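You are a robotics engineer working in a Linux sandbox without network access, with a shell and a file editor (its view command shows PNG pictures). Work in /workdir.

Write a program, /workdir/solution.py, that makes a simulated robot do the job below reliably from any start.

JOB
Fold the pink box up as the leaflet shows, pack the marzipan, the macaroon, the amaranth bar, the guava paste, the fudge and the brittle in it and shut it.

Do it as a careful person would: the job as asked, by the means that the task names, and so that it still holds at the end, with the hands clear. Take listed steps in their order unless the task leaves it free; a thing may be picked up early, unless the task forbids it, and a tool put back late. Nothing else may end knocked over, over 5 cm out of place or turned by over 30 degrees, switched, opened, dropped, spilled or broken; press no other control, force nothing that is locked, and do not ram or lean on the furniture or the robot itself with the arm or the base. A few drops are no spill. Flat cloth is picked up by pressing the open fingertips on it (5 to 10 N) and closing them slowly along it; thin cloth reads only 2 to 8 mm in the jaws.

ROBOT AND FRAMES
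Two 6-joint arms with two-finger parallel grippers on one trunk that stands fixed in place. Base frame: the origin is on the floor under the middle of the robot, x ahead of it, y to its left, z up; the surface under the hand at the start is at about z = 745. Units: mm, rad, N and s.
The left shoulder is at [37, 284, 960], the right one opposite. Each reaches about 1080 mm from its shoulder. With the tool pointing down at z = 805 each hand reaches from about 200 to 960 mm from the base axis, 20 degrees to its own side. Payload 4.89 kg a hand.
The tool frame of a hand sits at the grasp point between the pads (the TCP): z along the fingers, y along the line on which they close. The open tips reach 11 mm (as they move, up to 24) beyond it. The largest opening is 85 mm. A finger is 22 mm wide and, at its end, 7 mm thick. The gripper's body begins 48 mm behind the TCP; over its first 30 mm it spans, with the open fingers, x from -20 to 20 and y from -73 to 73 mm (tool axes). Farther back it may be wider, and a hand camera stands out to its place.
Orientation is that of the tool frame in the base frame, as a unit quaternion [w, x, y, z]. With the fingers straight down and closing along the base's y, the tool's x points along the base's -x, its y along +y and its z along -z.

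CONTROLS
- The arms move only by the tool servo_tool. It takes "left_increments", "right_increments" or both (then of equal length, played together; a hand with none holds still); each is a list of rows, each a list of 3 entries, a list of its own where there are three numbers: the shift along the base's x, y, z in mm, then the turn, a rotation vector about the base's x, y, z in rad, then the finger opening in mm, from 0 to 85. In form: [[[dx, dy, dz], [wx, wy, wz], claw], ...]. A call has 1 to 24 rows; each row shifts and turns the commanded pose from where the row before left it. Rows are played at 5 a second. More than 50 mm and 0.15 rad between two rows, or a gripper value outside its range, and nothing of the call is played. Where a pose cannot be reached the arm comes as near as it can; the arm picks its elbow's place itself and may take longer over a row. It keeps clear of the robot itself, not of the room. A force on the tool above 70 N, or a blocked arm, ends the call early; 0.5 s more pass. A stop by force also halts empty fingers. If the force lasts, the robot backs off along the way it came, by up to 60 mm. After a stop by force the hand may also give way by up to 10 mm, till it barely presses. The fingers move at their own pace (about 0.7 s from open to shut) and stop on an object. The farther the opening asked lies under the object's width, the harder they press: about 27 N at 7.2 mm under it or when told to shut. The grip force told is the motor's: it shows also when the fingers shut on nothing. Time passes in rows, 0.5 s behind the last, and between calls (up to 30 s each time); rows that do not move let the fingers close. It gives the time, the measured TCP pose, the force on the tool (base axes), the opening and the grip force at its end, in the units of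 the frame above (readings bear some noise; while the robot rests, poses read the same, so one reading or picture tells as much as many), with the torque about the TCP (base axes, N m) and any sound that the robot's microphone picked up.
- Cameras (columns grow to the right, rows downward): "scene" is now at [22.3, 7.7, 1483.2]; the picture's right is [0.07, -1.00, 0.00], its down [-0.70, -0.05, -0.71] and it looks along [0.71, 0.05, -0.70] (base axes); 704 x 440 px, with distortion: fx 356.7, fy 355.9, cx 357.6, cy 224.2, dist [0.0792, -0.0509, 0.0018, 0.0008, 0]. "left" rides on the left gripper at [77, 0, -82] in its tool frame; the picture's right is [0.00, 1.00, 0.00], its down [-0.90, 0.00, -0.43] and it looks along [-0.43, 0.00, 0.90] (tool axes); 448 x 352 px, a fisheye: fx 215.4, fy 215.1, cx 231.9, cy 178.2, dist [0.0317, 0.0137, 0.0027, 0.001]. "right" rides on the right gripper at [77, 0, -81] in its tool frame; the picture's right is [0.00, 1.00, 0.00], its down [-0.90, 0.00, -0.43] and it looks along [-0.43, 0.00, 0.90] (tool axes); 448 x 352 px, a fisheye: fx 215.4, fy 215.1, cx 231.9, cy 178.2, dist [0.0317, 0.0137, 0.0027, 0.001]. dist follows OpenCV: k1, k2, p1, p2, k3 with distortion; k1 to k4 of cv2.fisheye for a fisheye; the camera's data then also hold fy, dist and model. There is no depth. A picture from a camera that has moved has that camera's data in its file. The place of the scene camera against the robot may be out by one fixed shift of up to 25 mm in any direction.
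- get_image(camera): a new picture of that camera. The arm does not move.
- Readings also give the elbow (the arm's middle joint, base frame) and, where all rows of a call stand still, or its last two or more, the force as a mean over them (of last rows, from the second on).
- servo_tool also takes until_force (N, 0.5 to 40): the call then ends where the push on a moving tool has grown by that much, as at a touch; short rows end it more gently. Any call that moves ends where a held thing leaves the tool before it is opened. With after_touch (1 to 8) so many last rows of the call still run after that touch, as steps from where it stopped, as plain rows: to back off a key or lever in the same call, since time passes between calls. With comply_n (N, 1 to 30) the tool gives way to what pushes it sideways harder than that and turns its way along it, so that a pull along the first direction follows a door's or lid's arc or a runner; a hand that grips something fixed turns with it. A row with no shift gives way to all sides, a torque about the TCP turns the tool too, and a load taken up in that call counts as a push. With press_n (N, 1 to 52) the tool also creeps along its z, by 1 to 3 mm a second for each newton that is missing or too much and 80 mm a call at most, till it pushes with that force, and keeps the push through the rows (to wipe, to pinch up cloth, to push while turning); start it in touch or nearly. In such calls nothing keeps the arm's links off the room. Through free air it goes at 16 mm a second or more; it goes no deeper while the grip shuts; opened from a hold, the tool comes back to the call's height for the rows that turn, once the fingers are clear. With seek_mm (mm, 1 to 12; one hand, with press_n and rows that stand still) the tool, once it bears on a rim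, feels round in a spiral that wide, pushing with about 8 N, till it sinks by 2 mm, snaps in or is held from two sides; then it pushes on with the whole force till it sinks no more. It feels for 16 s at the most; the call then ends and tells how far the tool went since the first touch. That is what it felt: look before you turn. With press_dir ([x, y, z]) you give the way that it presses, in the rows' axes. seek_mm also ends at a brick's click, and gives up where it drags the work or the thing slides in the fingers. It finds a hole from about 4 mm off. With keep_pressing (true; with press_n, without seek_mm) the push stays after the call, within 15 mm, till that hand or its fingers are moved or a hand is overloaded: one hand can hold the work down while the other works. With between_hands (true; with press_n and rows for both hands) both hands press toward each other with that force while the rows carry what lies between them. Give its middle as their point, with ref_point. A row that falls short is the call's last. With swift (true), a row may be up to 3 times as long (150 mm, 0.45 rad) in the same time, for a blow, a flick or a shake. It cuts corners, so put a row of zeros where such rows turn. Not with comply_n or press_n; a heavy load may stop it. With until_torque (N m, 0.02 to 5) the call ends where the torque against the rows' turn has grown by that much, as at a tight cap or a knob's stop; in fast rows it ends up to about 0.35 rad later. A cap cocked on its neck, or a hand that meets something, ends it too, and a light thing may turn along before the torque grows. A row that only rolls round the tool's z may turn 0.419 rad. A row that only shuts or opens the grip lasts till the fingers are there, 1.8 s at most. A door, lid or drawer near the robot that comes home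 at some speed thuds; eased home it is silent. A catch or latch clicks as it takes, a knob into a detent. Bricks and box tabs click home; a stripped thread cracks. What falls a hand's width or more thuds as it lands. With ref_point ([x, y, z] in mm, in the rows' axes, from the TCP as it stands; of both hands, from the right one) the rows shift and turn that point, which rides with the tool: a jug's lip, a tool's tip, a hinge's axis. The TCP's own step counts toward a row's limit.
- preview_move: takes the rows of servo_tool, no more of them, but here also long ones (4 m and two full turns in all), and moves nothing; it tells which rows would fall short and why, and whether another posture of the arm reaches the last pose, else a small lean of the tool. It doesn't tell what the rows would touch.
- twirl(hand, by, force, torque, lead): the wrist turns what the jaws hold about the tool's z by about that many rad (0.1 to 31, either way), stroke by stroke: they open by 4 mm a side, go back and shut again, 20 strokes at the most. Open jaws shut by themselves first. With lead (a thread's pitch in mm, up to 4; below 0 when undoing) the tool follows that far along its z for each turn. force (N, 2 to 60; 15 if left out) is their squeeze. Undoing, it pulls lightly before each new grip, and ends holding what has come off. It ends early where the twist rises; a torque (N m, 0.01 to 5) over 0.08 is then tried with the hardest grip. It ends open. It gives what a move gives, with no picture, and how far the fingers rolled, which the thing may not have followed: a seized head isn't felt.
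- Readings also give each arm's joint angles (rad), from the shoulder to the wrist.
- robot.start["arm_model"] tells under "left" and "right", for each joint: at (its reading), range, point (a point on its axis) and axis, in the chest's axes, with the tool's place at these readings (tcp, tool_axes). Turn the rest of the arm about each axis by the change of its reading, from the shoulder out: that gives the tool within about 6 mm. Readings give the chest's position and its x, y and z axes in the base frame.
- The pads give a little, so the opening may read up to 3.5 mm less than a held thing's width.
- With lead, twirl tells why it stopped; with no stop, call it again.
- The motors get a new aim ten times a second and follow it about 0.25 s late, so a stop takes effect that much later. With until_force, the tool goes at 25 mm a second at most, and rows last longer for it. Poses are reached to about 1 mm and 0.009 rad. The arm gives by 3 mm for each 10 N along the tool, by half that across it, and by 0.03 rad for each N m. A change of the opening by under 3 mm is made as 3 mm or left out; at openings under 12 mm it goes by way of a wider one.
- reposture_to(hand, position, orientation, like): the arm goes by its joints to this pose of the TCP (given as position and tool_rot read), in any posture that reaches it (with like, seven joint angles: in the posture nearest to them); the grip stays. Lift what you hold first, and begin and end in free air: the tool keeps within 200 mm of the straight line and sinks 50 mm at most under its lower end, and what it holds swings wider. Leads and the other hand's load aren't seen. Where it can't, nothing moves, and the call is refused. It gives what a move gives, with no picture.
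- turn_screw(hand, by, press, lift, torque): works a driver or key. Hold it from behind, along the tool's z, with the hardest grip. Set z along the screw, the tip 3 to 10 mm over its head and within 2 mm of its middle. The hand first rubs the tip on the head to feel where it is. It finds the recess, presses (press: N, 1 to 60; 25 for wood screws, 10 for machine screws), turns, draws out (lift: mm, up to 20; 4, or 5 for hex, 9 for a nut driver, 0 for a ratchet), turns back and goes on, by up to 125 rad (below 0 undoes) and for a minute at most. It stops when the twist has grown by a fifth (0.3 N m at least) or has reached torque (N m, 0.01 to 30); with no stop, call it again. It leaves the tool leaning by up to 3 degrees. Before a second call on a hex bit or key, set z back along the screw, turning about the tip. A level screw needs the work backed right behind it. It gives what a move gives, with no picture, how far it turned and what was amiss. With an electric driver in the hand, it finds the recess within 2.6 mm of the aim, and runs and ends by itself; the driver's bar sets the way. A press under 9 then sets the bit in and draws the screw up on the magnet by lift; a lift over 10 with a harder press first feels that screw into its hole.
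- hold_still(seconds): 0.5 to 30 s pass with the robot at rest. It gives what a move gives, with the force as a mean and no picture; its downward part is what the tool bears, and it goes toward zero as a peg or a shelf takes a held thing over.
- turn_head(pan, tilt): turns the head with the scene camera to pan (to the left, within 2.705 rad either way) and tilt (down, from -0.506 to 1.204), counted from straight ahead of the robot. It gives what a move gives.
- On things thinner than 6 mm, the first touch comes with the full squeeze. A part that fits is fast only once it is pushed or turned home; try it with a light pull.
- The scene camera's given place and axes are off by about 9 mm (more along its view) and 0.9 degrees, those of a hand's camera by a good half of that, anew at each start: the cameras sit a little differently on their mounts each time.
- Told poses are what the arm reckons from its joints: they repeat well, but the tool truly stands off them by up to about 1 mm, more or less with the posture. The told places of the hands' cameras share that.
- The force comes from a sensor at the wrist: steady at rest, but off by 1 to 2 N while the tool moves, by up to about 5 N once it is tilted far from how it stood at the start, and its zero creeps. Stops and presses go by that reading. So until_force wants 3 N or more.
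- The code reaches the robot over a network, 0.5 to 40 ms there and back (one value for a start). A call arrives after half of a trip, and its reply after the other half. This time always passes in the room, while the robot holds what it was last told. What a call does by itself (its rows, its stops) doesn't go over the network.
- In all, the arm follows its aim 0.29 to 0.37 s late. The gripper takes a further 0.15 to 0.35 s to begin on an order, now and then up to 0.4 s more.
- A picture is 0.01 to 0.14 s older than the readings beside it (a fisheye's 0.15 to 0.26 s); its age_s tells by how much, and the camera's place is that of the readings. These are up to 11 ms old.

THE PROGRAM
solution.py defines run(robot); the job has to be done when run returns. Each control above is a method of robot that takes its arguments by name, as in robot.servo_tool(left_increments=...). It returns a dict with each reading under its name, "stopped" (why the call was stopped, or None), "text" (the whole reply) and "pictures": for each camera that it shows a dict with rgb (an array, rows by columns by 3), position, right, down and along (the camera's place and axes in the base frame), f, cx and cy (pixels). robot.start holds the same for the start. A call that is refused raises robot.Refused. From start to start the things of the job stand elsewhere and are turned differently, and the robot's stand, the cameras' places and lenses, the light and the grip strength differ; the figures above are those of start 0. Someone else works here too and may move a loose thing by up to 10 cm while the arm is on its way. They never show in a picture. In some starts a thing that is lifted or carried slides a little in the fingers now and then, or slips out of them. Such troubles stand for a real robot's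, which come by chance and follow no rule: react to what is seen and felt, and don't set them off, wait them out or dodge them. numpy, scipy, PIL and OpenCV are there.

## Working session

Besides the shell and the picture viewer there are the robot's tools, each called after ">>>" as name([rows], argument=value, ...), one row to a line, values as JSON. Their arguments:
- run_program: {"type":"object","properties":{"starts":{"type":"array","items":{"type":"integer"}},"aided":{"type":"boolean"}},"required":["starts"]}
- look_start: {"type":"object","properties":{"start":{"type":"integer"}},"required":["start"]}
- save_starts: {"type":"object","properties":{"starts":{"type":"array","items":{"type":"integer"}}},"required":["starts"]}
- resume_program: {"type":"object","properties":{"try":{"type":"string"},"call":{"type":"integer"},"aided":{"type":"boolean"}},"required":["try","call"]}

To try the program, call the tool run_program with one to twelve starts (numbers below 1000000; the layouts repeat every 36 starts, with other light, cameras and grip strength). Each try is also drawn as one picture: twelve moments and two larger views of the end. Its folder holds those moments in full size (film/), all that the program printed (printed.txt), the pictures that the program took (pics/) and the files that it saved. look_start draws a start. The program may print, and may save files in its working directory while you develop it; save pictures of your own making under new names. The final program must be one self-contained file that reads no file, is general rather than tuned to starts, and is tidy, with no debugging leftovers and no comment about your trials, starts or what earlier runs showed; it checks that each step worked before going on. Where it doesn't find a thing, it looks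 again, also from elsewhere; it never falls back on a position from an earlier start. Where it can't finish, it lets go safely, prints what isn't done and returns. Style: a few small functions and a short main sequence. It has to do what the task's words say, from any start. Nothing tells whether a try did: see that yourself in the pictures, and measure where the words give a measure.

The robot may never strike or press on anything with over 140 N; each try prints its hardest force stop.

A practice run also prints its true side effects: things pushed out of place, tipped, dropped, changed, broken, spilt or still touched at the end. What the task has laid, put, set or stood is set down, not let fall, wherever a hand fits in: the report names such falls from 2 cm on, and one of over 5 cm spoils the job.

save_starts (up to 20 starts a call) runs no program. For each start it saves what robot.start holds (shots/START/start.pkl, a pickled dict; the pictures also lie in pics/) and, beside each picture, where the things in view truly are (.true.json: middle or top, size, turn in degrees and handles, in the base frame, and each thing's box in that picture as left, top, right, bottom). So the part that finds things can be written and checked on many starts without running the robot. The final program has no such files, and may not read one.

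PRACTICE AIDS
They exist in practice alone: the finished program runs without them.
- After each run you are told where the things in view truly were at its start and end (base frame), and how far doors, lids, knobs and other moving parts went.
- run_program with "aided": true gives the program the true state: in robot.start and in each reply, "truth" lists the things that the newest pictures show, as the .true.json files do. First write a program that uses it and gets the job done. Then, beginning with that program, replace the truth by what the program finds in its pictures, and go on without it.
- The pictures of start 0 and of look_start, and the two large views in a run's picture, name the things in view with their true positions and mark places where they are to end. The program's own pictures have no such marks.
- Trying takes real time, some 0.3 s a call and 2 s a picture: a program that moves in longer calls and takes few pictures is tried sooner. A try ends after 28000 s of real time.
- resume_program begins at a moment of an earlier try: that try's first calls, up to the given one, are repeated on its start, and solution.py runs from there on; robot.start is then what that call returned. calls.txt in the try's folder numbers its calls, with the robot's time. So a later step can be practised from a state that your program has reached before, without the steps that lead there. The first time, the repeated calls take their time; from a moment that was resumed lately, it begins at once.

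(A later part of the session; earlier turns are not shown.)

```bash
cd /workdir && cat src/c_job.py
```

```text
# ---------------------------------------------------------------- placing the blank

FINGERS_ACROSS = rz(-90) @ DOWN         # closing along X, camera toward the lid
FRONT_HINGE, BACK_HINGE = vec(0, -96.6, 0), vec(0, 96.6, 1.5)


def leaning(hand, point):
    """A closed hand's orientation, leaning toward its shoulder as far as reaching the point takes."""
    away = point[:2] - SHOULDER[hand]
    lean = np.degrees(np.arcsin(np.clip((np.linalg.norm(away) - 870) / 266, 0, 0.75)))
    return rz(heading(away)) @ ry(-lean) @ rz(70 if hand == RIGHT else 0) @ DOWN


def work_place(eyes, inset, yaw, room, least_y):
    """A place for the box at the table's edge, with room between its front and the board."""
    x, clutter = eyes.edge + inset, eyes.clutter()
    near = clutter[np.abs(clutter[:, 0] - x) < 150]
    return vec(x, max([least_y, *(near[:, 1] + room)]), yaw)


def drag(arms, start, goal):
    """Slides the flat blank with a closed fingertip of each hand."""
    spots = {LEFT: vec(0, 200, 0), RIGHT: vec(0, -170, 0)}

    def point(hand, place, z):
        return vec(place[0], place[1], z) + rz(place[2]) @ spots[hand]

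    arms.set_frame((0, 0, 0))
    turn = {hand: leaning(hand, point(hand, start, 0)) for hand in HANDS}
    arms.move({hand: [(point(hand, start, z), turn[hand], 0) for z in (120, 12)] + [STAY] for hand in HANDS})
    arms.move({hand: [(point(hand, start, 0), None), STAY, STAY] for hand in HANDS}, step=6)
    show(arms, 'touch'); say('   z', [arms.where(h, tip(0))[2].round(2) for h in HANDS])  #dev
    depth = {hand: np.clip((arms.force(hand)[2] - 10) / 2.6, -6, 6) for hand in HANDS}
    aside = vec(start[0], max(start[1], goal[1]) + 15, start[2])
    path = [*np.linspace(start, aside, 2), *np.linspace(aside, goal, 9)[1:]]
    arms.move({hand: [(point(hand, place, depth[hand]), None) for place in path] + [STAY] for hand in HANDS}, step=20)
    show(arms, 'dragged'); say('   z', [arms.where(h, tip(0))[2].round(2) for h in HANDS])  #dev
    arms.move({hand: [(point(hand, goal, z), None) for z in (12, 120)] for hand in HANDS})


def place_blank(arms, eyes):
    arms.move({LEFT: [(vec(740, 250, 250), ry(12) @ DOWN, 85)], RIGHT: [(vec(740, -130, 250), ry(12) @ DOWN, 85)]})
    start = eyes.box('survey')
    goal = work_place(eyes, 104, -15, 255, 190)
    say('goal', goal)  #dev
    drag(arms, start, goal)
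    arms.set_frame(goal)
    for roll, x, y, z in ((0, 40, 140, 200), (70, 10, 160, 190), (-90, -20, 120, 170)):
        arms.move({LEFT: [(vec(x, y + 10, z), rz(roll) @ DOWN, 85)], RIGHT: [(vec(x, -y - 10, z), rx(12) @ rz(-roll) @ DOWN, 85)]})
        eyes.box('calib')


# ---------------------------------------------------------------- sides and ears

def hold_floor(arms, hand, y, turn, newtons=32):
    """Pins the box to the table with a closed fingertip on its floor."""
    corner = tip(0, edge=11 * np.sign(-turn[2, 0]))
    arms.go(hand, (vec(0, y, 95), turn, 0, corner), (vec(0, y, 12), turn, 0, corner), (vec(0, y, 3), turn, 0, corner))
    arms.bear_down(hand, newtons)
    show(arms, 'hold', hand)  #dev


def peel_far_side(arms, hinge):
    """Lifts the far side off the table by the friction of a pad pushed against its edge."""
    turn, pad, width = ry(5) @ FINGERS_ACROSS, tip(60, 1), 47.8
    start = hinge + EX * (width + 7) - UP * 0.7
    pushed = start - EX * 9
    arms.go(LEFT, *[(point, turn, 60, pad) for point in (start + UP * 70, start + UP * 6, start)], STAY, STAY,
            (start - EX * 5, turn, 60, pad), (pushed, turn, 60, pad))
    arms.press(LEFT, 16, -EX, rows=6)
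    show(arms, 'edge ' + str(arms.where(LEFT, pad).round(1)), LEFT)  #dev
    arms.go(LEFT, *[(pushed - EX * width + (width - a / 48) * vec(cos(a), 0, sin(a)), turn, 60, pad)
                    for a in np.linspace(8, 48, 6)], step=10)
    show(arms, 'peeled', LEFT)  #dev
    arms.shift(LEFT, vec(22, 0, 3))
    arms.settle(LEFT)


def fold_side(arms, side):
    """Folds a side up and well over, so that it springs back to upright."""
    hinge, out = vec(side * 91.5, 10, 0), side * EX

    def on_face(a, radius):
        return hinge + UP * 1.5 + radius * (out * cos(a) + UP * sin(a)) + 1.5 * (out * sin(a) - UP * cos(a))

    def under_edge(a, tilt):
        turn = ry(side * tilt) @ FINGERS_ACROSS
        return on_face(a, 47.8) + turn[:, 2] * 14 - out * 1.0, turn, 60, tip(60, side)

    def over(a):
        gap = np.interp(a, [88, 120], [60, 30])
        return on_face(a, 39), ry(side * 5) @ FINGERS_ACROSS, gap, tip(gap, side)

    if side > 0:
        peel_far_side(arms, hinge)
        rise = [under_edge(a, 5) for a in np.arange(20, 84, 9)]
    else:                               # this side overhangs the table's edge
        rise = [under_edge(a, np.interp(a, [0, 83], [55, 5])) for a in np.arange(-7, 84, 9)]
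    first, rest = rise[0][0], rise[0][1:]
    outside = first + out * (12 if side > 0 else 32)
    arms.go(LEFT, (outside + UP * (25 if side > 0 else 70), *rest), (outside, *rest), *rise,
            *[over(a) for a in np.linspace(88, 146, 8)], STAY, STAY)
    show(arms, 'over', LEFT)  #dev
    arms.wait(4)
    arms.go(LEFT, *[over(a) for a in (130, 113, 96, 80)],
            *[(hinge + out * 22 + UP * z, over(0)[1], 60, tip(60, side)) for z in (40, 75)])


def fold_ear(arms, hand, side, end, turn):
    """Sweeps an ear inward with one finger, then pinches it flat against its side."""
    inner = -1 if turn[0, 1] * side > 0 else 1
    pivot = vec(side * 93.5, end * 93.2, 18)

    def sweep(a):
        along, normal = vec(-side * sin(a), end * cos(a), 0), vec(side * cos(a), end * sin(a), 0)
        clear = 1.5 + 11 * abs(normal @ turn[:, 0]) + 3.5 * abs(normal @ turn[:, 1])
        gap = np.interp(a, [0, 80], [16, 55])
        return pivot + along * 40 + normal * clear, turn, gap, tip(gap, inner) + EY * inner * 3.5

    def pinch(gap, lift=0):
        return vec(side * 91.5, end * 67.2, 18 + lift), turn, gap, tip(gap, -inner)

    first = sweep(-20)
    arms.go(hand, (first[0] + UP * 55, *first[1:]), first, *[sweep(a) for a in np.linspace(-7, 125, 10)],
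            *[pinch(gap) for gap in (40, 30, 22, 17)], STAY, STAY)
    show(arms, 'ear over', hand)  #dev
    arms.go(hand, pinch(25), pinch(25), pinch(25, 56))


def fold_sides_and_ears(arms, eyes):
    hold_floor(arms, RIGHT, -55, rx(35) @ rz(90) @ DOWN, 35)
    arms.go(LEFT, (vec(-50, 40, 130), FINGERS_ACROSS, 85))
    eyes.box('held')
    for side in (-1, 1):
        fold_side(arms, side)
        arms.go(LEFT, (vec(side * 50, 40, 130), FINGERS_ACROSS, 85))
        eyes.box('side')
    for side in (1, -1):
        fold_ear(arms, LEFT, side, 1, FINGERS_ACROSS)
    arms.go(LEFT, (vec(0, 70, 140), FINGERS_ACROSS, 85))
    eyes.box('back ears')
    arms.lift_off(RIGHT, 100)
    turn = rx(27) @ rz(90) @ DOWN
    arms.go(RIGHT, (vec(0, -110, 130), turn, 85))
    hold_floor(arms, LEFT, 45, rx(-25) @ FINGERS_ACROSS, 30)
    eyes.box('swapped')
    for side in (1, -1):
        fold_ear(arms, RIGHT, side, -1, turn)
    arms.go(RIGHT, (vec(0, -110, 130), turn, 85))
    eyes.box('front ears')


# ---------------------------------------------------------------- the double front wall

def front_pose(y, z, tilt, gap):
    """The right hand's outer pad, so far inward from the front hinge and so high."""
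    return FRONT_HINGE + vec(0, y, z), rx(tilt) @ ry(-15) @ DOWN, gap, tip(gap, -1, 8)


def grip_near_side(arms):
    point, turn = vec(-91.5, 35, 16), rx(-15) @ FINGERS_ACROSS
    arms.go(LEFT, (point + UP * 70, turn, 40), (point, turn, 40))
    arms.go(LEFT, (point, turn, 0))
    show(arms, 'side grip', LEFT)  #dev


def raise_front(arms):
    """Tips the box to get a finger under the front strip, and stands the strip up."""
    arms.go(RIGHT, front_pose(-116, 110, 33, 60), front_pose(-116, 40, 33, 60))
    arms.shift(LEFT, UP * 33, step=15)
    show(arms, 'box lifted')  #dev
    arms.go(RIGHT, front_pose(-116, 3, 33, 60), STAY, STAY, front_pose(-92, 3, 33, 60), front_pose(-92, 6, 33, 60))
    arms.shift(LEFT, -UP * 33, step=15)
    arms.bear_down(LEFT, 18)
    show(arms, 'box down')  #dev

    def arc(a):
        radius = np.interp(a, [0, 50, 100], [92, 86, 80])
        return front_pose(-radius * cos(a), radius * sin(a), np.interp(a, [30, 90], [33, 10]), 60)

    arms.go(RIGHT, *[arc(a) for a in range(10, 91, 8)])
    show(arms, 'front up', RIGHT)  #dev
    arms.go(RIGHT, *[arc(a) for a in (75, 60, 45)], *[front_pose(y, z, 0, 60) for y, z in ((-100, 60), (-110, 70), (-110, 125))])


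def roll_front(arms):
    """Breaks the two top creases by rolling the strip over the ears with the closed fingers."""
    def over_top(a):
        clear = 1.5 + max(4 * cos(a), 12 * cos(a) - 15 * sin(a))
        return 38 * sin(a) - clear * cos(a), 51.7 + 38 * cos(a) + clear * sin(a)

    def way(*points):
        return [front_pose(y, z, 0, 0) for y, z in points]

    arms.go(RIGHT, *way((-112, 125), (-112, 50), *[(-85 * cos(a) - 13, 85 * sin(a)) for a in range(40, 91, 10)],
                        *[over_top(a) for a in range(15, 91, 15)]), STAY, STAY)
    show(arms, 'rolled', RIGHT)  #dev
    arms.go(RIGHT, *way((38, 20)), STAY, STAY, step=6)
    show(arms, 'pushed', RIGHT)  #dev
    arms.wait(2)
    arms.go(RIGHT, *way((38, 55), (20, 125)), step=20)
    arms.go(RIGHT, front_pose(-85, 110, 30, 85))


def lock_front(arms):
    """Folds the inner wall down between the fingers and drives its tabs into the floor."""
    def fold(a):
        z = np.interp(a, [40, 90], [36, 14])
        reach = vec(1 + 6.6 * min(1, a / 90) + 38 * sin(a) - 1.5 * cos(a), 51.7 + 38 * cos(a) + 1.5 * sin(a) - z)
        return front_pose(-1, z, heading(reach), np.linalg.norm(reach))

    arms.go(RIGHT, *[front_pose(*p) for p in ((-85, 85, 30, 85), (-56, 26, 30, 85), (-25, 26, 30, 85), (-10, 32, 30, 85),
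                                              (-1, 36, 30, 85), (-1, 36, 60, 85), (-1, 36, 60, 70))], STAY, STAY)
    show(arms, 'wall up', RIGHT)  #dev
    arms.go(RIGHT, *[fold(a) for a in (40, 55, 70, 80, 90)], STAY, *[fold(a) for a in (100, 110, 120, 130, 140, 148)], STAY, STAY)
    show(arms, 'fold 148', RIGHT)  #dev
    arms.go(RIGHT, *[front_pose(-1.5, *p) for p in ((18, 4, 26), (21, 0, 22), (24, 0, 18), (26, 0, 14))], *[STAY] * 4)
    show(arms, 'gap 14', RIGHT)  #dev
    arms.go(RIGHT, front_pose(-1.5, 26, 0, 10.5), *[STAY] * 4)
    show(arms, 'gap 10.5', RIGHT)  #dev
    for _ in range(3):
        arms.go(RIGHT, front_pose(3.3, 26, 0, 0), *[STAY] * 4)
        show(arms, 'clamped', RIGHT)  #dev
        for z in (18, 12, 6):
            arms.go(RIGHT, front_pose(3.3, z, 0, 0), STAY, STAY, step=3)
            show(arms, 'slid', RIGHT)  #dev
        arms.go(RIGHT, front_pose(3.3, 18, 0, 0), front_pose(-6, 18, 0, 19), *[STAY] * 4, front_pose(-6, 26, 0, 19))
        show(arms, 'opened', RIGHT)  #dev
        if arms.clicks >= 2:
            break


def fold_front(arms, eyes):
    arms.lift_off(LEFT, 80)
    grip_near_side(arms)
    arms.go(RIGHT, (vec(0, -160, 130), rx(22) @ DOWN, 60))
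    raise_front(arms)
    eyes.box('front raised')
    roll_front(arms)
    eyes.box('front rolled')
    lock_front(arms)
    arms.go(RIGHT, front_pose(-20, 26, 0, 40), front_pose(-20, 130, 0, 40), front_pose(-20, 130, 0, 85))
    eyes.box('front locked')


def turn_box(arms, eyes):
    """Carries the box by its front wall to where the lid hangs over the table's edge."""
    goal = work_place(eyes, 112, np.interp(eyes.edge, [580, 680], [20, 31]), 165, 170)
    say('goal', goal)  #dev
    arms.go(RIGHT, front_pose(-17, 90, 0, 40), front_pose(-17, 20, 0, 40))
    arms.go(RIGHT, front_pose(3.3, 20, 0, 0), STAY, STAY)
    arms.go(LEFT, (None, None, 40), *[STAY] * 3)
    arms.lift_off(LEFT, 90)
    arms.go(LEFT, (vec(-150, 150, 170), ry(-20) @ FINGERS_ACROSS, 85))
    arms.go(RIGHT, front_pose(3.3, 28, 0, 0))
    arms.set_frame(goal)
    arms.go(RIGHT, front_pose(3.3, 28, 0, 0), front_pose(3.3, 20, 0, 0), STAY, step=20, turn=0.07)
    show(arms, 'carried', RIGHT)  #dev
    arms.go(RIGHT, front_pose(-12, 20, 0, 30), *[STAY] * 3, front_pose(-12, 110, 0, 30))
    eyes.box('turned')


# ---------------------------------------------------------------- back wall, wings and flap

def lid_frame(angle):
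    """The lid's hinge, its direction and its inner normal when it stands at this angle."""
    wall = min(angle, 90)
    return BACK_HINGE + 50.1 * vec(0, cos(wall), sin(wall)), vec(0, cos(angle), sin(angle)), vec(0, -sin(angle), cos(angle))


def raise_back(arms):
    """Stands the back wall up by lifting the lid where it overhangs the table."""
    turn = ry(-52) @ FINGERS_ACROSS

    def arc(a):
        return vec(np.interp(a, [0, 90], [-108, -100]), 96.6 + 103 * cos(a), 103 * sin(a)), turn, 0

    arms.go(LEFT, (vec(-145, 200, 70), ry(-25) @ FINGERS_ACROSS, 0), (vec(-142, 200, -22), turn, 0), *[arc(a) for a in range(-14, 92, 7)], STAY, STAY)
    show(arms, 'lid up', LEFT)  #dev
    arms.wait(3)
    arms.go(LEFT, *[arc(a) for a in range(84, 25, -9)], (vec(-140, 195, 35), turn, 0),
            (vec(-165, 215, 140), ry(-15) @ FINGERS_ACROSS, 0))


def flap_frame(part, angle, swing, slant):
    """For a wing (part +-1) or the flap (0): the tool's orientation, the crease, outward, inner normal."""
    hinge, along, normal = lid_frame(angle)
    if part:
        out, axis, crease = part * EX, along, hinge + part * EX * 87.1 + along * 150
    else:
        out, axis, crease = along, -EX, hinge + along * 183
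    across = cos(swing) * out - sin(swing) * normal
    z = -(axis * cos(slant) + across * sin(slant))
    x = -part * (across * cos(slant) - axis * sin(slant)) if part else -EX
    return np.c_[x, np.cross(z, x), z], crease, out, normal


def twist_flap(arms, part, rest):
    """Pinches a wing or the flap and breaks its crease by turning the hand about it."""
    top = 100 if part else 110
    back = 0.585 * (top - 15)           # where the card springs back to

    def pose(a, gap, angle, lift=0):
        turn, crease, out, normal = flap_frame(part, angle, -a, np.interp(a, [0, 100], [10, 32]) if part else 90)
        point = crease + (25 if part else 18) * (cos(a) * out + sin(a) * normal) - turn[:, 2] * lift
        return point - (5 * lid_frame(angle)[1] if part else 0), turn, gap, vec(0, 0, 24)

    dip = 0 if part else 20
    arms.go(LEFT, pose(0, 80, rest - 3, 125), pose(0, 80, rest - 3))
    arms.go(LEFT, pose(0, 80, rest), pose(0, 2, rest))
    show(arms, 'pinch', LEFT)  #dev
    arms.go(LEFT, *[pose(a, 2, rest - dip * a / top) for a in np.linspace(8, top, top // 8)], STAY, STAY)
    show(arms, 'twisted', LEFT)  #dev
    arms.go(LEFT, *[pose(a, 8, rest + np.interp(a, [back, top], [6, -dip])) for a in np.linspace(top - 8, back, 6)],
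            pose(back, 40, rest + 3), pose(back, 40, rest + 3, 100 if part else 60))


def squeeze_flap(arms, part, top):
    """Stands the lid up with one finger and presses a wing or the flap flat on it with the other."""
    def pose(a, angle, wider=0, lift=0, aside=0):
        swing = 90 - a / 2
        turn, crease, out, normal = flap_frame(part, angle, swing, np.clip(angle - 15, 0, 30) if part else 90)
        if not part:
            turn = rx(max(0, swing - angle + 22)) @ turn
        finger = 1 if turn[:, 1] @ (sin(swing) * out + cos(swing) * normal) < 0 else -1
        gap = min(85, 60 * cos(a / 2) + 3 * sin(a / 2) + wider)
        point = crease + out * (aside - 30) - 1.5 * normal + lift * (lid_frame(angle)[1] if part else -turn[:, 2])
        return point, turn, gap, tip(gap, finger, 11 * part)

    if part:
        approach = [pose(50, 40, 30, 120, 60), pose(50, 22, 30, 60, 70), pose(50, 20, 30, 0, 45)]
    else:
        approach = [(vec(0, 400, 290), rx(-50) @ DOWN, 85), pose(50, 42, 30, 140), pose(50, 26, 30, 120)]
    arms.go(LEFT, *approach, *[pose(50, angle, 30) for angle in np.linspace(20 if part else 26, 92, 10)])
    show(arms, 'caught', LEFT)  #dev
    arms.go(LEFT, pose(50, 92, 12), *[pose(a, 92) for a in np.linspace(50, top, 12)], *[STAY] * 4)
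    show(arms, 'squeezed', LEFT)  #dev
    arms.wait(1 if part else 4)
    aside = 40 if part else 0
    arms.go(LEFT, *[pose(a, 92) for a in np.linspace(top - 10, 90, 5)], *[pose(90, angle, 15) for angle in np.linspace(85, 34, 7)],
            pose(90, 34, 35, 100, aside), pose(90, 50, 35, 140, aside))


def fold_lid(arms, eyes):
    hold_floor(arms, RIGHT, -20, ry(-15) @ rx(20) @ DOWN)
    eyes.box('held')
    raise_back(arms)
    eyes.box('back')
    for part, top in ((-1, 168), (1, 168), (0, (174, 180)[START % 2])):
        twist_flap(arms, part, eyes.lid())
        eyes.box('twisted')
        squeeze_flap(arms, part, top)
        eyes.box('squeezed')
    arms.lift_off(RIGHT, 130)


# ---------------------------------------------------------------- packing and shutting

# name: length, width, height, X in the box, Y where it comes down, Y where it is left, tilt of the hand
SWEETS = {
    "marzipan": (43, 43, 17, 37, -27, -27, 0),
    "macaroon": (43, 43, 20, -35, -27, -27, 0),
    "amaranth bar": (50, 34, 18, 37, 38, 3, 6),
    "guava paste": (42, 32, 19, -35, 38, 3, 6),
    "fudge": (52, 28, 19, 37, 58, 58, 12),
    "brittle": (50, 32, 17, -35, 58, 58, 12),
}
PACK_LEAN = 24


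def grasp_turn(point, yaw, is_round):
    """The hand's orientation for a sweet: closing across it, and leaning enough to reach it."""
    away = point[:2] - SHOULDER[RIGHT]
    off = 0 if is_round else wrap(yaw - heading(away), 180)
    short = np.linalg.norm(away) - 905
    for lean, tilt in ((PACK_LEAN, 0), (28, 0), (28, 6), (31, 6), (31, 12), (32, 18)):
        turn = rz(heading(away) + off) @ rx(-np.sign(off) * tilt) @ ry(-lean) @ DOWN
        if 266 * turn[:2, 2] @ away / np.linalg.norm(away) >= short:
            break
    return turn


def pack(arms, eyes, name, box):
    length, width, height, x, entry, y, tilt = SWEETS[name]
    spot = tip(width) + vec(0, 0, 0)
    arms.set_frame((0, 0, 0))
    point, yaw = eyes.sweet(name)
    point = point - UP * arms.origin[2]
    turn = grasp_turn(point, yaw, length == width)
    arms.go(RIGHT, (point + UP * 110 - turn[:, 2] * 20, turn, 85, spot))
    snap(arms, 'over ' + name, (RIGHT,))  #dev
    point, yaw = eyes.sweet(name)
    point = point - UP * arms.origin[2]
    turn = grasp_turn(point, yaw, length == width)
    low = 2.5 + 11 * abs(turn[2, 0]) + width / 2 * abs(turn[2, 1])
    arms.go(RIGHT, *[(point + UP * z, turn, width + 22, spot) for z in (60, 35, low)], STAY)
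    arms.go(RIGHT, (None, None, max(0, width - (8, 4)[START // 4 % 2])))
    say('   grip', name, arms.last['right_finger_gap'], arms.last['right_finger_force'])  #dev
    arms.go(RIGHT, (point + UP * 30, turn, None, spot), (point + UP * 110, turn, None, spot))
    snap(arms, 'lifted ' + name, (RIGHT,))  #dev
    arms.set_frame(box)
    lean = np.degrees(np.arcsin(abs(turn[2, 0])))
    turn = rx(tilt) @ ry(-PACK_LEAN) @ DOWN
    low = 3 + low + length / 2 * sin(abs(lean - PACK_LEAN)) + width / 2 * sin(tilt)
    arms.go(RIGHT, (vec(x, entry, 110), turn, None, spot))
    snap(arms, 'above ' + name, (RIGHT,))  #dev
    arms.go(RIGHT, (vec(x, entry, 45), turn, None, spot))
    arms.go(RIGHT, *[(vec(x, *p), turn, None, spot) for p in ((entry, low + 3), (y, low + 3), (y, low))], STAY, step=12)
    show(arms, 'down ' + name, RIGHT)  #dev
    arms.go(RIGHT, (None, None, width + 7), STAY, STAY, STAY)
    arms.go(RIGHT, (vec(x, y, 45), turn, None, spot), (vec(0, -20, 120), rx(8) @ ry(-PACK_LEAN) @ DOWN, None, spot), (None, None, 85), step=25)
    box = eyes.box('packed ' + name)
    say('   at', name, (arms.axes.T @ (vec(*TRUTH[name]['centre']) - arms.origin)).round(), TRUTH[name]['yaw'], TRUTH[name]['tilt'])  #dev
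    return box


def shut(arms, eyes):
    """Swings the lid shut with one closed hand while the other keeps the box from sliding."""
    def behind_lid(angle, clear=0):
        hinge, along, normal = lid_frame(angle)
        clear += np.interp(angle, [28, 55], [12, 5])
        return hinge + along * 165 - normal * clear, rx(np.interp(angle, [28, 90, 180], [-68, -55, -15])) @ DOWN, 0

    stop = rx(30) @ ry(-25) @ DOWN
    arms.go(RIGHT, (vec(-20, -135, 110), stop, 0), (vec(-20, -125, 25), stop, 0), (vec(-20, -104, 25), stop, 0))
    arms.go(LEFT, (vec(0, 400, 220), behind_lid(28)[1], 0), (vec(0, 390, 100), behind_lid(28)[1], 0),
            *[behind_lid(a) for a in np.linspace(28, 90, 8)], *[behind_lid(a) for a in range(100, 161, 10)], STAY)
    show(arms, 'shut 160'); snap(arms, 'shut 160')  #dev
    for a in (166, 172, 177, 180):
        arms.go(LEFT, behind_lid(a), STAY, until_force=20)
        show(arms, 'shut %d' % a)  #dev
    arms.go(LEFT, behind_lid(180, -6), STAY, until_force=15)
    show(arms, 'pressed'); snap(arms, 'pressed')  #dev
    arms.wait(3)
    arms.go(LEFT, behind_lid(180, 20), behind_lid(180, 110), step=8)
    arms.go(RIGHT, (vec(-20, -130, 30), stop, 0), (vec(-30, -140, 130), ry(-20) @ rx(15) @ DOWN, 85))
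    eyes.box('shut')
    arms.wait(20)
    eyes.box('later')


def run(robot):
    arms = Arms(robot)
    eyes = Eyes(arms)
    if hasattr(robot, 'preview_move') and VAR == 0:  #dev
        for d in (100, 500): r = robot.preview_move(right_increments=[[[d, 0, 0], [0, 0, 0], 85], [[0, 0, -100], [0, 0, 0], 85]]); say(list(r), r['text'][:600])  #dev
    place_blank(arms, eyes)
    fold_sides_and_ears(arms, eyes)
    fold_front(arms, eyes)
    turn_box(arms, eyes)
    fold_lid(arms, eyes)
    box = eyes.box('open')
    arms.set_frame((0, 0, 0))
    middle = vec(*eyes.clutter().mean(0), 170); arms.go(RIGHT, (middle, grasp_turn(middle, 0, True), 85))
    snap(arms, 'board')  #dev
    for name in SWEETS:
        box = pack(arms, eyes, name, box)
    shut(arms, eyes)
```

```bash
cd /workdir && cat src/b_see_aided.py src/z_dev.py; ls runs; cat tools.py
```

```text
# ---------------------------------------------------------------- aided stand-in for the eyes
def project(p,X):
    X=np.asarray(X,float); sh=X.shape[:-1]
    c=(X.reshape(-1,3)-np.array(p['position']))@np.array([p['right'],p['down'],p['along']]).T; d=p['dist']
    r=np.hypot(c[:,0],c[:,1])+1e-9; th=np.arctan2(r,c[:,2]); t2=th*th
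    td=th*(1+t2*(d[0]+t2*(d[1]+t2*(d[2]+t2*d[3]))))
    return np.c_[p['f']*c[:,0]/r*td+p['cx'],p['fy']*c[:,1]/r*td+p['cy']].reshape(*sh,2)
def edge1(p):
    x=np.arange(440,800,2.); y=np.arange(-250,450,6.)
    uv=project(p,np.stack(np.broadcast_arrays(x[:,None],y[None,:],745.),-1)).astype(np.float32); h,w=p['rgb'].shape[:2]
    ok=(uv[...,0]>1)&(uv[...,0]<w-2)&(uv[...,1]>1)&(uv[...,1]<h-2)
    g=np.log(cv2.remap(np.asarray(p['rgb']),uv[...,0],uv[...,1],cv2.INTER_LINEAR)[...,1]+12.)
    k=3; d=np.zeros_like(g); d[k:-k]=(g[2*k:]-g[:-2*k])*(ok[2*k:]&ok[:-2*k])
    return x[(np.tanh(d/0.5).sum(1)/np.maximum(ok.sum(1),40)).argmax()]
class Eyes:
    def __init__(s,arms):
        s.arms=arms; absorb(arms.robot.start); P=arms.robot.start.get('pictures',{})
        s.edge=np.mean([edge1(P[h]) for h in HANDS]) if 'left' in P and arms.last['t']==0 else 580; say('edge',s.edge,'VAR',VAR)
    def box(s,tag,cams=('left','right','scene')):
        snap(s.arms,tag,cams); t=TRUTH['pink box']; place=vec(t['centre'][0],t['centre'][1],t['yaw']); s.arms.set_frame(place); show(s.arms,'LOOK '+tag); return place
    def lid(s):
        return TRUTH['pink box back wall']['now']+TRUTH['pink box lid']['now'] if 'pink box lid' in TRUTH and TRUTH['pink box back wall']['now']>20 else 44
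    def sweet(s,name):
        t=TRUTH[name]; return vec(t['centre'][0],t['centre'][1],t['foot_top_z'][0]),t['yaw']
    def clutter(s):
        G=np.array([(-78,36),(-78,-36),(0,36),(0,-36),(78,36),(78,-36)],float); N=list(SWEETS)
        k=[i for i,n in enumerate(N) if n in TRUTH]; P=np.array([TRUTH[N[i]]['centre'][:2] for i in k]); A=G[k]
        a=np.degrees(np.angle(((P-P.mean(0))@[1,1j]*np.conj((A-A.mean(0))@[1,1j])).sum())); R=rz(a)[:2,:2]; c=P.mean(0)-R@A.mean(0)
        return c+np.array([(u,v) for u in np.linspace(-115,115,12) for v in np.linspace(-75,75,8)])@R.T


# ---------------------------------------------------------------- dev only
import os, pickle, json
_log=open('log.txt','w'); _dat=open('data.pkl','wb')
START=int((re.findall(r'start(\d+)',os.getcwd()) or [0])[-1]); VAR=START//36
TRUTH={}; _now=[[]]
def say(*a): _log.write(' '.join(map(str,a))+'\n'); _log.flush()
def absorb(reply):
    _now[0]=reply.get('truth',[])
    for t in _now[0]: TRUTH[t['name']]=dict(t,t=reply.get('t'))
def trace(arms,reply):
    absorb(reply)
    extra=[l for l in reply['text'].split('\n') if l and not l.startswith(('t:','left','right','chest','head','stopped'))]
    if extra: say('   NOTE',str(extra)[:300])
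    if reply['stopped']: say('   STOPPED',reply['stopped'][:90])
def angles():
    o=''
    for t in _now[0]:
        if t['name']=='pink box': o+=f"box {t['centre'][0]:.0f} {t['centre'][1]:.0f} y{t['yaw']:.0f} "+(f"z{t['centre'][2]:.0f} t{t['tilt']} " if t['tilt'] else '')
    for t in sorted(_now[0],key=lambda t:t['name']):
        if 'now' in t and abs(t['now'])>1.5: o+=f"{''.join(w[0] for w in t['name'].split()[2:]) if t['name']!='pink box lid' else 'lid'}={t['now']:.0f} "
    return o
def show(arms,tag,h=None):
    o=tag
    for k in HANDS:
        if h in (None,k): o+=f" |{k[0]} {np.round(arms.where(k,tip(arms.gap(k)))).astype(int).tolist()} F{np.round(arms.force(k)).astype(int).tolist()} g{arms.gap(k):.0f}".replace(', ',' ')
    say(f"[{arms.last['t']}]",o,angles())
def snap(arms,tag,cams=('left','right','scene')):
    pics={}
    for c in cams:
        r=arms.robot.get_image(camera=c); absorb(r); p=dict(r['pictures'][c]); p['truth']=r.get('truth',[])
        p['rgb']=cv2.imencode('.png',np.asarray(p['rgb'])[...,::-1].copy())[1]; pics[c]=p
    pickle.dump(dict(tag=tag,pics=pics,last={k:v for k,v in arms.last.items() if k not in('pictures','truth')},truth=dict(TRUTH),origin=arms.origin,axes=arms.axes),_dat); _dat.flush()
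003_start3
004_start0
005_start0
006_start0
007_start0
008_start0
009_start0
010_start0
011_start0
012_start0
013_start0
014_start0
015_start0
016_start0
016_start36
016_start72
017_start72
018_start72
019_start72
020_start72
021_start72
022_start0
022_start16
022_start2
022_start20
022_start21
022_start28
022_start29
022_start5
import numpy as np, pickle, json, cv2
from PIL import Image, ImageDraw
def load(s): return pickle.load(open(f'/workdir/shots/{s}/start.pkl','rb'))
def truth(s,c='scene'): return json.load(open(f'/workdir/shots/{s}/pics/000_{c}.true.json'))['things']
def sheet(ims,cols,path,labels=None):
    h=max(i.shape[0] for i in ims); w=max(i.shape[1] for i in ims)
    rows=(len(ims)+cols-1)//cols
    out=np.zeros((rows*h,cols*w,3),np.uint8)
    for k,i in enumerate(ims):
        r,c=divmod(k,cols); out[r*h:r*h+i.shape[0],c*w:c*w+i.shape[1]]=i
        if labels: cv2.putText(out,str(labels[k]),(c*w+4,r*h+16),cv2.FONT_HERSHEY_SIMPLEX,0.55,(255,255,0),2)
    Image.fromarray(out).save(path)
def up(i,k): return cv2.resize(i,None,fx=k,fy=k,interpolation=cv2.INTER_CUBIC)
def rays(p,uv):
    uv=np.asarray(uv,float).reshape(-1,1,2)
    K=np.array([[p['f'],0,p['cx']],[0,p['fy'],p['cy']],[0,0,1.]])
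    d=np.array(p['dist'],float)
    n=(cv2.fisheye.undistortPoints(uv,K,d) if p['model']=='fisheye' else cv2.undistortPoints(uv,K,d)).reshape(-1,2)
    R=np.array([p['right'],p['down'],p['along']])
    return np.c_[n,np.ones(len(n))]@R
def onplane(p,uv,z):
    r=rays(p,uv); o=np.array(p['position'])
    return o+r*((z-o[2])/r[:,2])[:,None]
def project(p,X):
    X=np.asarray(X,float); sh=X.shape[:-1]
    R=np.array([p['right'],p['down'],p['along']])
    c=(X.reshape(-1,3)-np.array(p['position']))@R.T
    d=p['dist']
    if p['model']=='fisheye':
        r=np.hypot(c[:,0],c[:,1])+1e-9; th=np.arctan2(r,c[:,2]); t2=th*th
        td=th*(1+t2*(d[0]+t2*(d[1]+t2*(d[2]+t2*d[3]))))
        x,y=c[:,0]/r*td,c[:,1]/r*td
    else:
        z=np.maximum(c[:,2],1e-3)
        a,b=c[:,0]/z,c[:,1]/z; r2=np.minimum(a*a+b*b,2.5)
        k=1+r2*(d[0]+r2*(d[1]+r2*d[4]))
        x=a*k+2*d[2]*a*b+d[3]*(r2+2*a*a); y=b*k+d[2]*(r2+2*b*b)+2*d[3]*a*b
    return np.c_[p['f']*x+p['cx'],p['fy']*y+p['cy']].reshape(*sh,2)
def ortho(p,o,ex,ey,w,h,s=1.0):
    """picture of plane o + u ex + v ey, s px per mm"""
    u,v=np.meshgrid(np.arange(int(w*s))/s,np.arange(int(h*s))/s)
    X=np.array(o)+u[...,None]*np.array(ex)+v[...,None]*np.array(ey)
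    uv=project(p,X).astype(np.float32)
    return cv2.remap(p['rgb'],uv[...,0],uv[...,1],cv2.INTER_CUBIC)
def loadpic(path):
    p=json.load(open(path.replace('.png','.json'))); p['rgb']=np.array(Image.open(path).convert('RGB')); return p
```

```bash
cd /workdir && grep -n "" runs/022_start5/calls.txt | sed -n '205,300p' | cut -c1-110 | awk 'NR%3==0' | head -40; wc -l runs/022_start5/calls.txt; tail -22 runs/022_start5/log.txt | cut -c1-220
```

```text
207:207 336.8 s get_image
210:210 338.2 s servo_tool
213:213 341.4 s servo_tool
216:216 345.3 s servo_tool
219:219 349.2 s servo_tool
222:222 353.8 s get_image
225:225 356.1 s servo_tool
228:228 359.4 s servo_tool
231:231 362.8 s servo_tool
234:234 365.8 s servo_tool
237:237 370.2 s get_image
240:240 372.4 s servo_tool
243:243 375.8 s servo_tool
246:246 379.2 s servo_tool
249:249 382.6 s servo_tool
252:252 387.2 s get_image
255:255 389.6 s servo_tool
258:258 393.4 s servo_tool
261:261 395.5 s get_image
264:264 399.2 s servo_tool
267:267 406.0 s servo_tool
270:270 406.1 s get_image
273:273 410.2 s servo_tool
276:276 413.6 s get_image
279:279 417.3 s servo_tool
282:282 423.9 s servo_tool
285:285 424.0 s get_image
288:288 428.3 s servo_tool
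291:291 431.1 s get_image
294:294 435.1 s servo_tool
297:297 442.0 s servo_tool
300:300 442.1 s get_image
323 runs/022_start5/calls.txt
   at amaranth bar [37.  3. 12.] 19.0 0
   STOPPED stopped in row 1 (right hand): the held thing left the tool; the commanded pose is now the
   grip guava paste 28.8 2.8
[401.4] down guava paste |r [-35 3 11] F[0 0 0] g29 box 695 210 y19 bw=35 fw=89 iw=88 lbe=85 ls=89 lf=102 rs=89 wt=91 
[406.0] LOOK packed guava paste |l [-2 342 244] F[-2 -3 4] g80 |r [-5 -22 131] F[0 0 0] g85 box 695 210 y19 fw=89 iw=88 lbe=85 lfe=90 ls=89 lf=102 rs=89 wt=91 
   at guava paste [-35.   2.  12.] 19.0 0
   grip fudge 29.1 17.4
[418.9] down fudge |r [36 59 19] F[0 0 0] g29 box 695 210 y19 bw=35 iw=88 lbe=85 ls=89 lf=102 rbe=87 rs=89 wt=91 
[423.9] LOOK packed fudge |l [-2 342 244] F[-2 -2 4] g80 |r [-6 -21 131] F[0 0 0] g85 box 695 210 y19 fw=89 iw=88 lbe=85 lfe=90 ls=89 lf=102 rs=89 wt=91 
   at fudge [36. 58. 12.] 18.0 0
   grip brittle 32.0 16.7
[437.0] down brittle |r [-35 57 16] F[0 0 0] g32 box 695 210 y19 bw=35 iw=88 lbe=85 ls=89 lf=102 rbe=87 rs=89 wt=91 
[442.0] LOOK packed brittle |l [-2 342 244] F[-2 -2 4] g80 |r [-5 -22 132] F[0 0 0] g85 box 695 210 y19 fw=89 iw=88 lbe=85 lfe=90 ls=89 lf=102 rs=89 wt=91 
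   at brittle [-34.  57.  11.] 19.0 0
[450.2] shut 160 |l [-2 -59 112] F[0 0 2] g0 |r [-20 -105 26] F[0 0 0] g0 box 694 211 y19 fw=89 iw=88 lfe=90 llw=93 lid=69 lf=102 rlw=95 wt=91 
[451.9] shut 166 |l [-2 -64 96] F[0 0 2] g0 |r [-21 -105 26] F[0 0 0] g0 box 694 211 y19 fw=89 iw=88 llw=93 ls=89 lid=75 lf=102 rlw=95 rs=89 wt=91 
[453.5] shut 172 |l [-3 -68 79] F[0 0 2] g0 |r [-21 -105 26] F[0 0 0] g0 box 694 211 y19 fw=89 iw=88 llw=93 ls=89 lid=81 lf=102 rlw=95 rs=89 wt=91 
[454.9] shut 177 |l [-3 -70 65] F[0 0 2] g0 |r [-21 -105 26] F[0 0 0] g0 box 694 211 y19 fw=89 iw=88 llw=93 ls=89 lid=86 lf=101 rlw=95 rs=89 wt=91 
[456.2] shut 180 |l [-3 -70 56] F[0 -1 1] g0 |r [-21 -105 26] F[0 0 0] g0 box 694 211 y19 fw=89 iw=88 llw=93 ls=89 lid=89 lf=101 rlw=95 rs=89 wt=91 
[457.3] pressed |l [-3 -70 50] F[0 0 1] g0 |r [-21 -105 26] F[0 0 0] g0 box 694 211 y19 fw=89 iw=88 llw=93 ls=89 lid=91 lf=101 rlw=95 rs=89 wt=91 
[466.3] LOOK shut |l [-2 -72 166] F[0 0 1] g0 |r [-29 -142 131] F[0 0 0] g85 box 694 211 y19 fw=89 iw=88 llw=93 ls=89 lid=54 lf=101 rlw=95 wt=91 
[487.0] LOOK later |l [-2 -72 165] F[-1 0 1] g0 |r [-29 -142 131] F[0 0 0] g85 box 694 211 y19 fw=89 iw=88 llw=93 ls=89 lid=54 lf=101 rlw=95 wt=91 
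```

```bash
cd /workdir && grep -v NOTE runs/022_start0/log.txt | sed -n '1,70p' | cut -c1-200
```

```text
edge 577.0 VAR 0
['stopped', 'text', 'every row is in reach', 'truth', 'pictures'] every row is in reach
['stopped', 'text', 'right hand would fall short', 'truth', 'pictures'] right hand would fall short: row 1, 2 (row 1: joint 3 at its end (1 is at the shoulder); short by 161.0 mm and 0.0 rad; no clear
[2.0] LOOK survey |l [-11 45 250] F[1 0 0] g85 |r [34 -332 250] F[0 1 0] g85 box 745 204 y-7 
goal [681.         211.90198396 -15.        ]
[7.9] touch |l [770 403 2] F[-1 0 6] g0 |r [724 35 3] F[-2 0 5] g0 box 745 204 y-7 
   z [np.float64(2.3), np.float64(2.9)]
[11.0] dragged |l [734 406 2] F[3 2 8] g0 |r [639 48 3] F[4 0 8] g0 box 701 209 y-12 
   z [np.float64(2.1), np.float64(2.8)]
[16.2] LOOK calib |l [28 148 200] F[0 1 0] g85 |r [13 -153 202] F[0 1 0] g85 box 700 208 y-12 
[19.0] LOOK calib |l [11 171 190] F[0 0 -1] g85 |r [10 -171 192] F[0 1 0] g85 box 700 208 y-12 
[23.8] LOOK calib |l [-20 132 170] F[0 1 0] g85 |r [-21 -130 171] F[0 1 0] g85 box 700 208 y-12 
[28.9] hold |r [-1 -46 9] F[-5 -2 35] g0 box 700 208 y-12 
[31.1] LOOK held |l [-50 41 130] F[1 0 0] g85 |r [-1 -47 9] F[-6 -2 37] g0 box 700 209 y-12 
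[38.6] over |l [-46 11 29] F[-5 0 6] g31 box 702 209 y-12 lbe=-6 lfe=-6 ls=138 
[46.8] LOOK side |l [-52 41 130] F[-1 1 0] g85 |r [-2 -47 9] F[-3 0 34] g0 box 702 209 y-12 ls=80 
[51.7] edge [139.   11.6   1.2] |l [109 12 4] F[14 1 -1] g62 box 702 209 y-12 ls=80 rs=2 
[53.6] peeled |l [91 12 40] F[10 2 3] g62 box 701 209 y-12 ls=80 rs=50 
[60.2] over |l [47 10 30] F[4 0 6] g31 box 701 209 y-12 ls=80 rbe=-3 rfe=-3 rs=136 
[68.5] LOOK side |l [52 40 130] F[0 0 0] g85 |r [-1 -46 9] F[-3 1 34] g0 box 701 209 y-12 ls=80 rs=79 
   STOPPED stopped in row 21 (left hand): the held thing left the tool; the commanded pose is now the
[74.1] ear over |l [84 67 19] F[3 -2 0] g18 box 701 209 y-12 ls=80 rbe=159 rs=90 
[81.6] ear over |l [-83 67 17] F[-2 -1 -1] g16 box 702 209 y-12 lbe=160 ls=91 rs=79 
[85.1] LOOK back ears |l [-1 70 140] F[0 1 -1] g85 |r [-2 -47 9] F[0 0 33] g0 box 703 209 y-12 lbe=85 ls=80 rs=79 
[95.5] hold |l [1 35 6] F[-7 -1 31] g0 box 703 208 y-12 lbe=85 ls=80 rbe=85 rs=79 
[95.5] LOOK swapped |l [1 36 6] F[-7 -1 31] g0 |r [0 -109 130] F[2 2 0] g85 box 703 208 y-12 lbe=85 ls=80 rbe=85 rs=79 
[101.3] ear over |r [84 -68 19] F[4 3 1] g17 box 703 208 y-12 lbe=85 ls=80 rbe=85 rfe=158 rs=92 
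   STOPPED stopped in row 23 (right hand): the held thing left the tool; the commanded pose is now th
[109.7] ear over |r [-83 -68 18] F[0 2 -1] g16 box 705 209 y-12 lbe=85 lfe=160 ls=90 rbe=85 rfe=86 rs=79 
[113.2] LOOK front ears |l [0 36 7] F[-3 0 30] g0 |r [-2 -112 130] F[1 3 0] g85 box 705 209 y-12 lbe=85 lfe=86 ls=80 rbe=85 rfe=86 rs=79 
   ASTRAY left [-0.1 -0.4 -5.1]
[119.7] side grip |l [-91 35 16] F[0 1 -1] g3 box 705 209 y-12 lbe=85 lfe=86 ls=90 rbe=85 rfe=86 
[126.8] box lifted |l [-91 35 49] F[1 0 -2] g3 |r [8 -190 58] F[2 2 0] g60 box 704 209 y-12 z766 t9 lbe=85 lfe=86 ls=81 rbe=85 rfe=86 
[132.0] box down |l [-91 35 15] F[-5 -2 19] g3 |r [8 -166 24] F[2 1 0] g60 box 706 209 y-12 fw=8 iw=3 lbe=85 lfe=86 ls=90 rbe=85 rfe=86 wt=4 
[134.9] front up |r [8 -69 89] F[1 -1 0] g61 box 706 209 y-12 fw=85 iw=5 lbe=85 lfe=89 ls=90 rfe=88 rs=79 wt=6 
[137.6] LOOK front raised |l [-92 35 15] F[-3 -1 18] g3 |r [6 -178 127] F[0 0 -1] g60 box 706 209 y-12 fw=39 lbe=85 lfe=86 ls=90 rfe=86 
[141.8] rolled |r [8 -60 59] F[1 -3 6] g0 box 707 210 y-12 fw=91 iw=43 lbe=85 lfe=110 ls=90 rfe=98 rs=82 wt=48 
[144.1] pushed |r [8 -57 27] F[1 2 8] g0 box 707 210 y-12 fw=89 iw=98 lbe=85 lfe=90 ls=90 rfe=90 rs=85 wt=42 
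[150.2] LOOK front rolled |l [-92 34 15] F[-3 0 18] g3 |r [6 -148 133] F[2 2 0] g85 box 707 210 y-12 fw=49 iw=54 lbe=85 lfe=87 ls=90 rbe=85 rfe=86 rs=79 wt=22 
[153.6] wall up |r [7 -84 67] F[3 1 0] g71 box 707 210 y-11 fw=85 iw=54 lbe=85 lfe=89 ls=90 rbe=85 rfe=88 rs=79 wt=22 
[158.2] fold 148 |r [8 -83 26] F[2 1 12] g32 box 708 210 y-11 fw=89 iw=107 lbe=85 lfe=90 ls=90 rbe=85 rfe=89 rs=84 wt=34 
[161.4] gap 14 |r [6 -92 26] F[-2 1 -3] g15 box 707 209 y-12 z750 t2 fw=90 iw=120 lbe=85 lfe=90 ls=92 rbe=85 rfe=90 rs=87 wt=48 
[163.1] gap 10.5 |r [6 -93 27] F[-1 3 -3] g12 box 707 209 y-12 z750 t2 fw=90 iw=123 lbe=85 lfe=90 ls=92 rbe=85 rfe=90 rs=87 wt=50 
[165.2] clamped |r [6 -94 26] F[-1 2 -2] g9 box 707 209 y-12 z750 t2 fw=91 iw=122 lbe=85 lfe=90 ls=92 rbe=85 rfe=90 rs=88 wt=57 
[166.9] slid |r [7 -95 24] F[-2 -1 6] g9 box 707 209 y-12 z748 t1 fw=90 iw=121 lbe=85 lfe=90 ls=92 rbe=85 rfe=90 rs=88 wt=59 
[168.5] slid |r [8 -94 22] F[-2 -2 14] g9 box 707 209 y-12 fw=90 iw=120 lbe=85 lfe=90 ls=92 rbe=85 rfe=90 rs=88 wt=59 
[170.0] slid |r [8 -94 22] F[-5 -5 24] g9 box 707 209 y-12 fw=90 iw=120 lbe=85 lfe=90 ls=91 rbe=85 rfe=90 rs=88 wt=59 
[172.5] opened |r [7 -94 27] F[0 3 -2] g20 box 707 209 y-12 z748 t1 fw=90 iw=116 lbe=85 lfe=90 ls=91 rbe=85 rfe=90 rs=88 wt=52 
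[174.6] clamped |r [7 -95 26] F[-1 2 -1] g9 box 707 209 y-12 z748 t1 fw=91 iw=121 lbe=85 lfe=90 ls=91 rbe=85 rfe=90 rs=88 wt=58 
[176.3] slid |r [7 -95 24] F[-1 -1 8] g9 box 707 209 y-12 fw=90 iw=120 lbe=85 lfe=90 ls=91 rbe=85 rfe=90 rs=88 wt=59 
[177.8] slid |r [7 -95 24] F[-5 -4 20] g9 box 707 209 y-12 fw=90 iw=120 lbe=85 lfe=90 ls=91 rbe=85 rfe=90 rs=88 wt=59 
[179.3] slid |r [7 -94 24] F[-7 -7 28] g9 box 707 209 y-12 fw=90 iw=120 lbe=85 lfe=90 ls=91 rbe=85 rfe=90 rs=88 wt=60 
[181.8] opened |r [7 -93 26] F[0 3 -2] g20 box 707 209 y-12 z748 t1 fw=90 iw=115 lbe=85 lfe=90 ls=90 rbe=85 rfe=90 rs=88 wt=52 
[183.9] clamped |r [7 -95 26] F[-2 0 0] g9 box 707 209 y-12 z748 t1 fw=91 iw=121 lbe=85 lfe=90 ls=90 rbe=85 rfe=90 rs=88 wt=58 
[185.6] slid |r [7 -95 25] F[-3 -2 9] g9 box 708 209 y-12 fw=90 iw=120 lbe=85 lfe=90 ls=90 rbe=85 rfe=90 rs=88 wt=59 
[187.1] slid |r [8 -94 25] F[-3 -4 19] g9 box 708 209 y-12 fw=90 iw=120 lbe=85 lfe=90 ls=90 rbe=85 rfe=90 rs=88 wt=59 
[188.6] slid |r [8 -94 24] F[-6 -7 29] g9 box 708 209 y-12 fw=90 iw=120 lbe=85 lfe=90 ls=90 rbe=85 rfe=90 rs=88 wt=60 
[191.1] opened |r [7 -94 26] F[0 3 -1] g20 box 708 209 y-12 z748 t1 fw=90 iw=115 lbe=85 lfe=90 ls=90 rbe=85 rfe=90 rs=88 wt=52 
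[193.5] LOOK front locked |l [-92 35 15] F[0 0 17] g3 |r [6 -75 132] F[0 -1 0] g85 box 708 209 y-12 fw=52 iw=72 lbe=85 lfe=87 ls=90 rfe=86 wt=34 
goal [689. 170.  20.]
[205.6] carried |r [7 -94 22] F[0 1 2] g0 box 728 182 y-5 fw=23 iw=94 lfe=96 ls=78 rfe=96 rs=77 wt=78 
[207.9] LOOK turned |l [-155 209 170] F[-1 -1 -2] g85 |r [2 -84 111] F[0 1 -1] g30 box 732 168 y-4 fw=30 iw=64 lbe=85 lfe=86 ls=78 rs=77 wt=54 
[212.5] hold |r [11 -21 6] F[-4 -3 32] g0 box 732 168 y-4 fw=25 iw=69 lbe=85 lfe=86 ls=78 rbe=85 rs=77 wt=54 
[212.5] LOOK held |l [-156 208 170] F[-1 -1 -1] g85 |r [11 -21 6] F[-4 -3 32] g0 box 732 168 y-4 fw=25 iw=69 lbe=85 lfe=86 ls=78 rbe=85 rfe=86 rs=77 wt=54 
   STOPPED stopped in row 8 (left hand): the force on the tool passed its limit at 84 N (the readings
```

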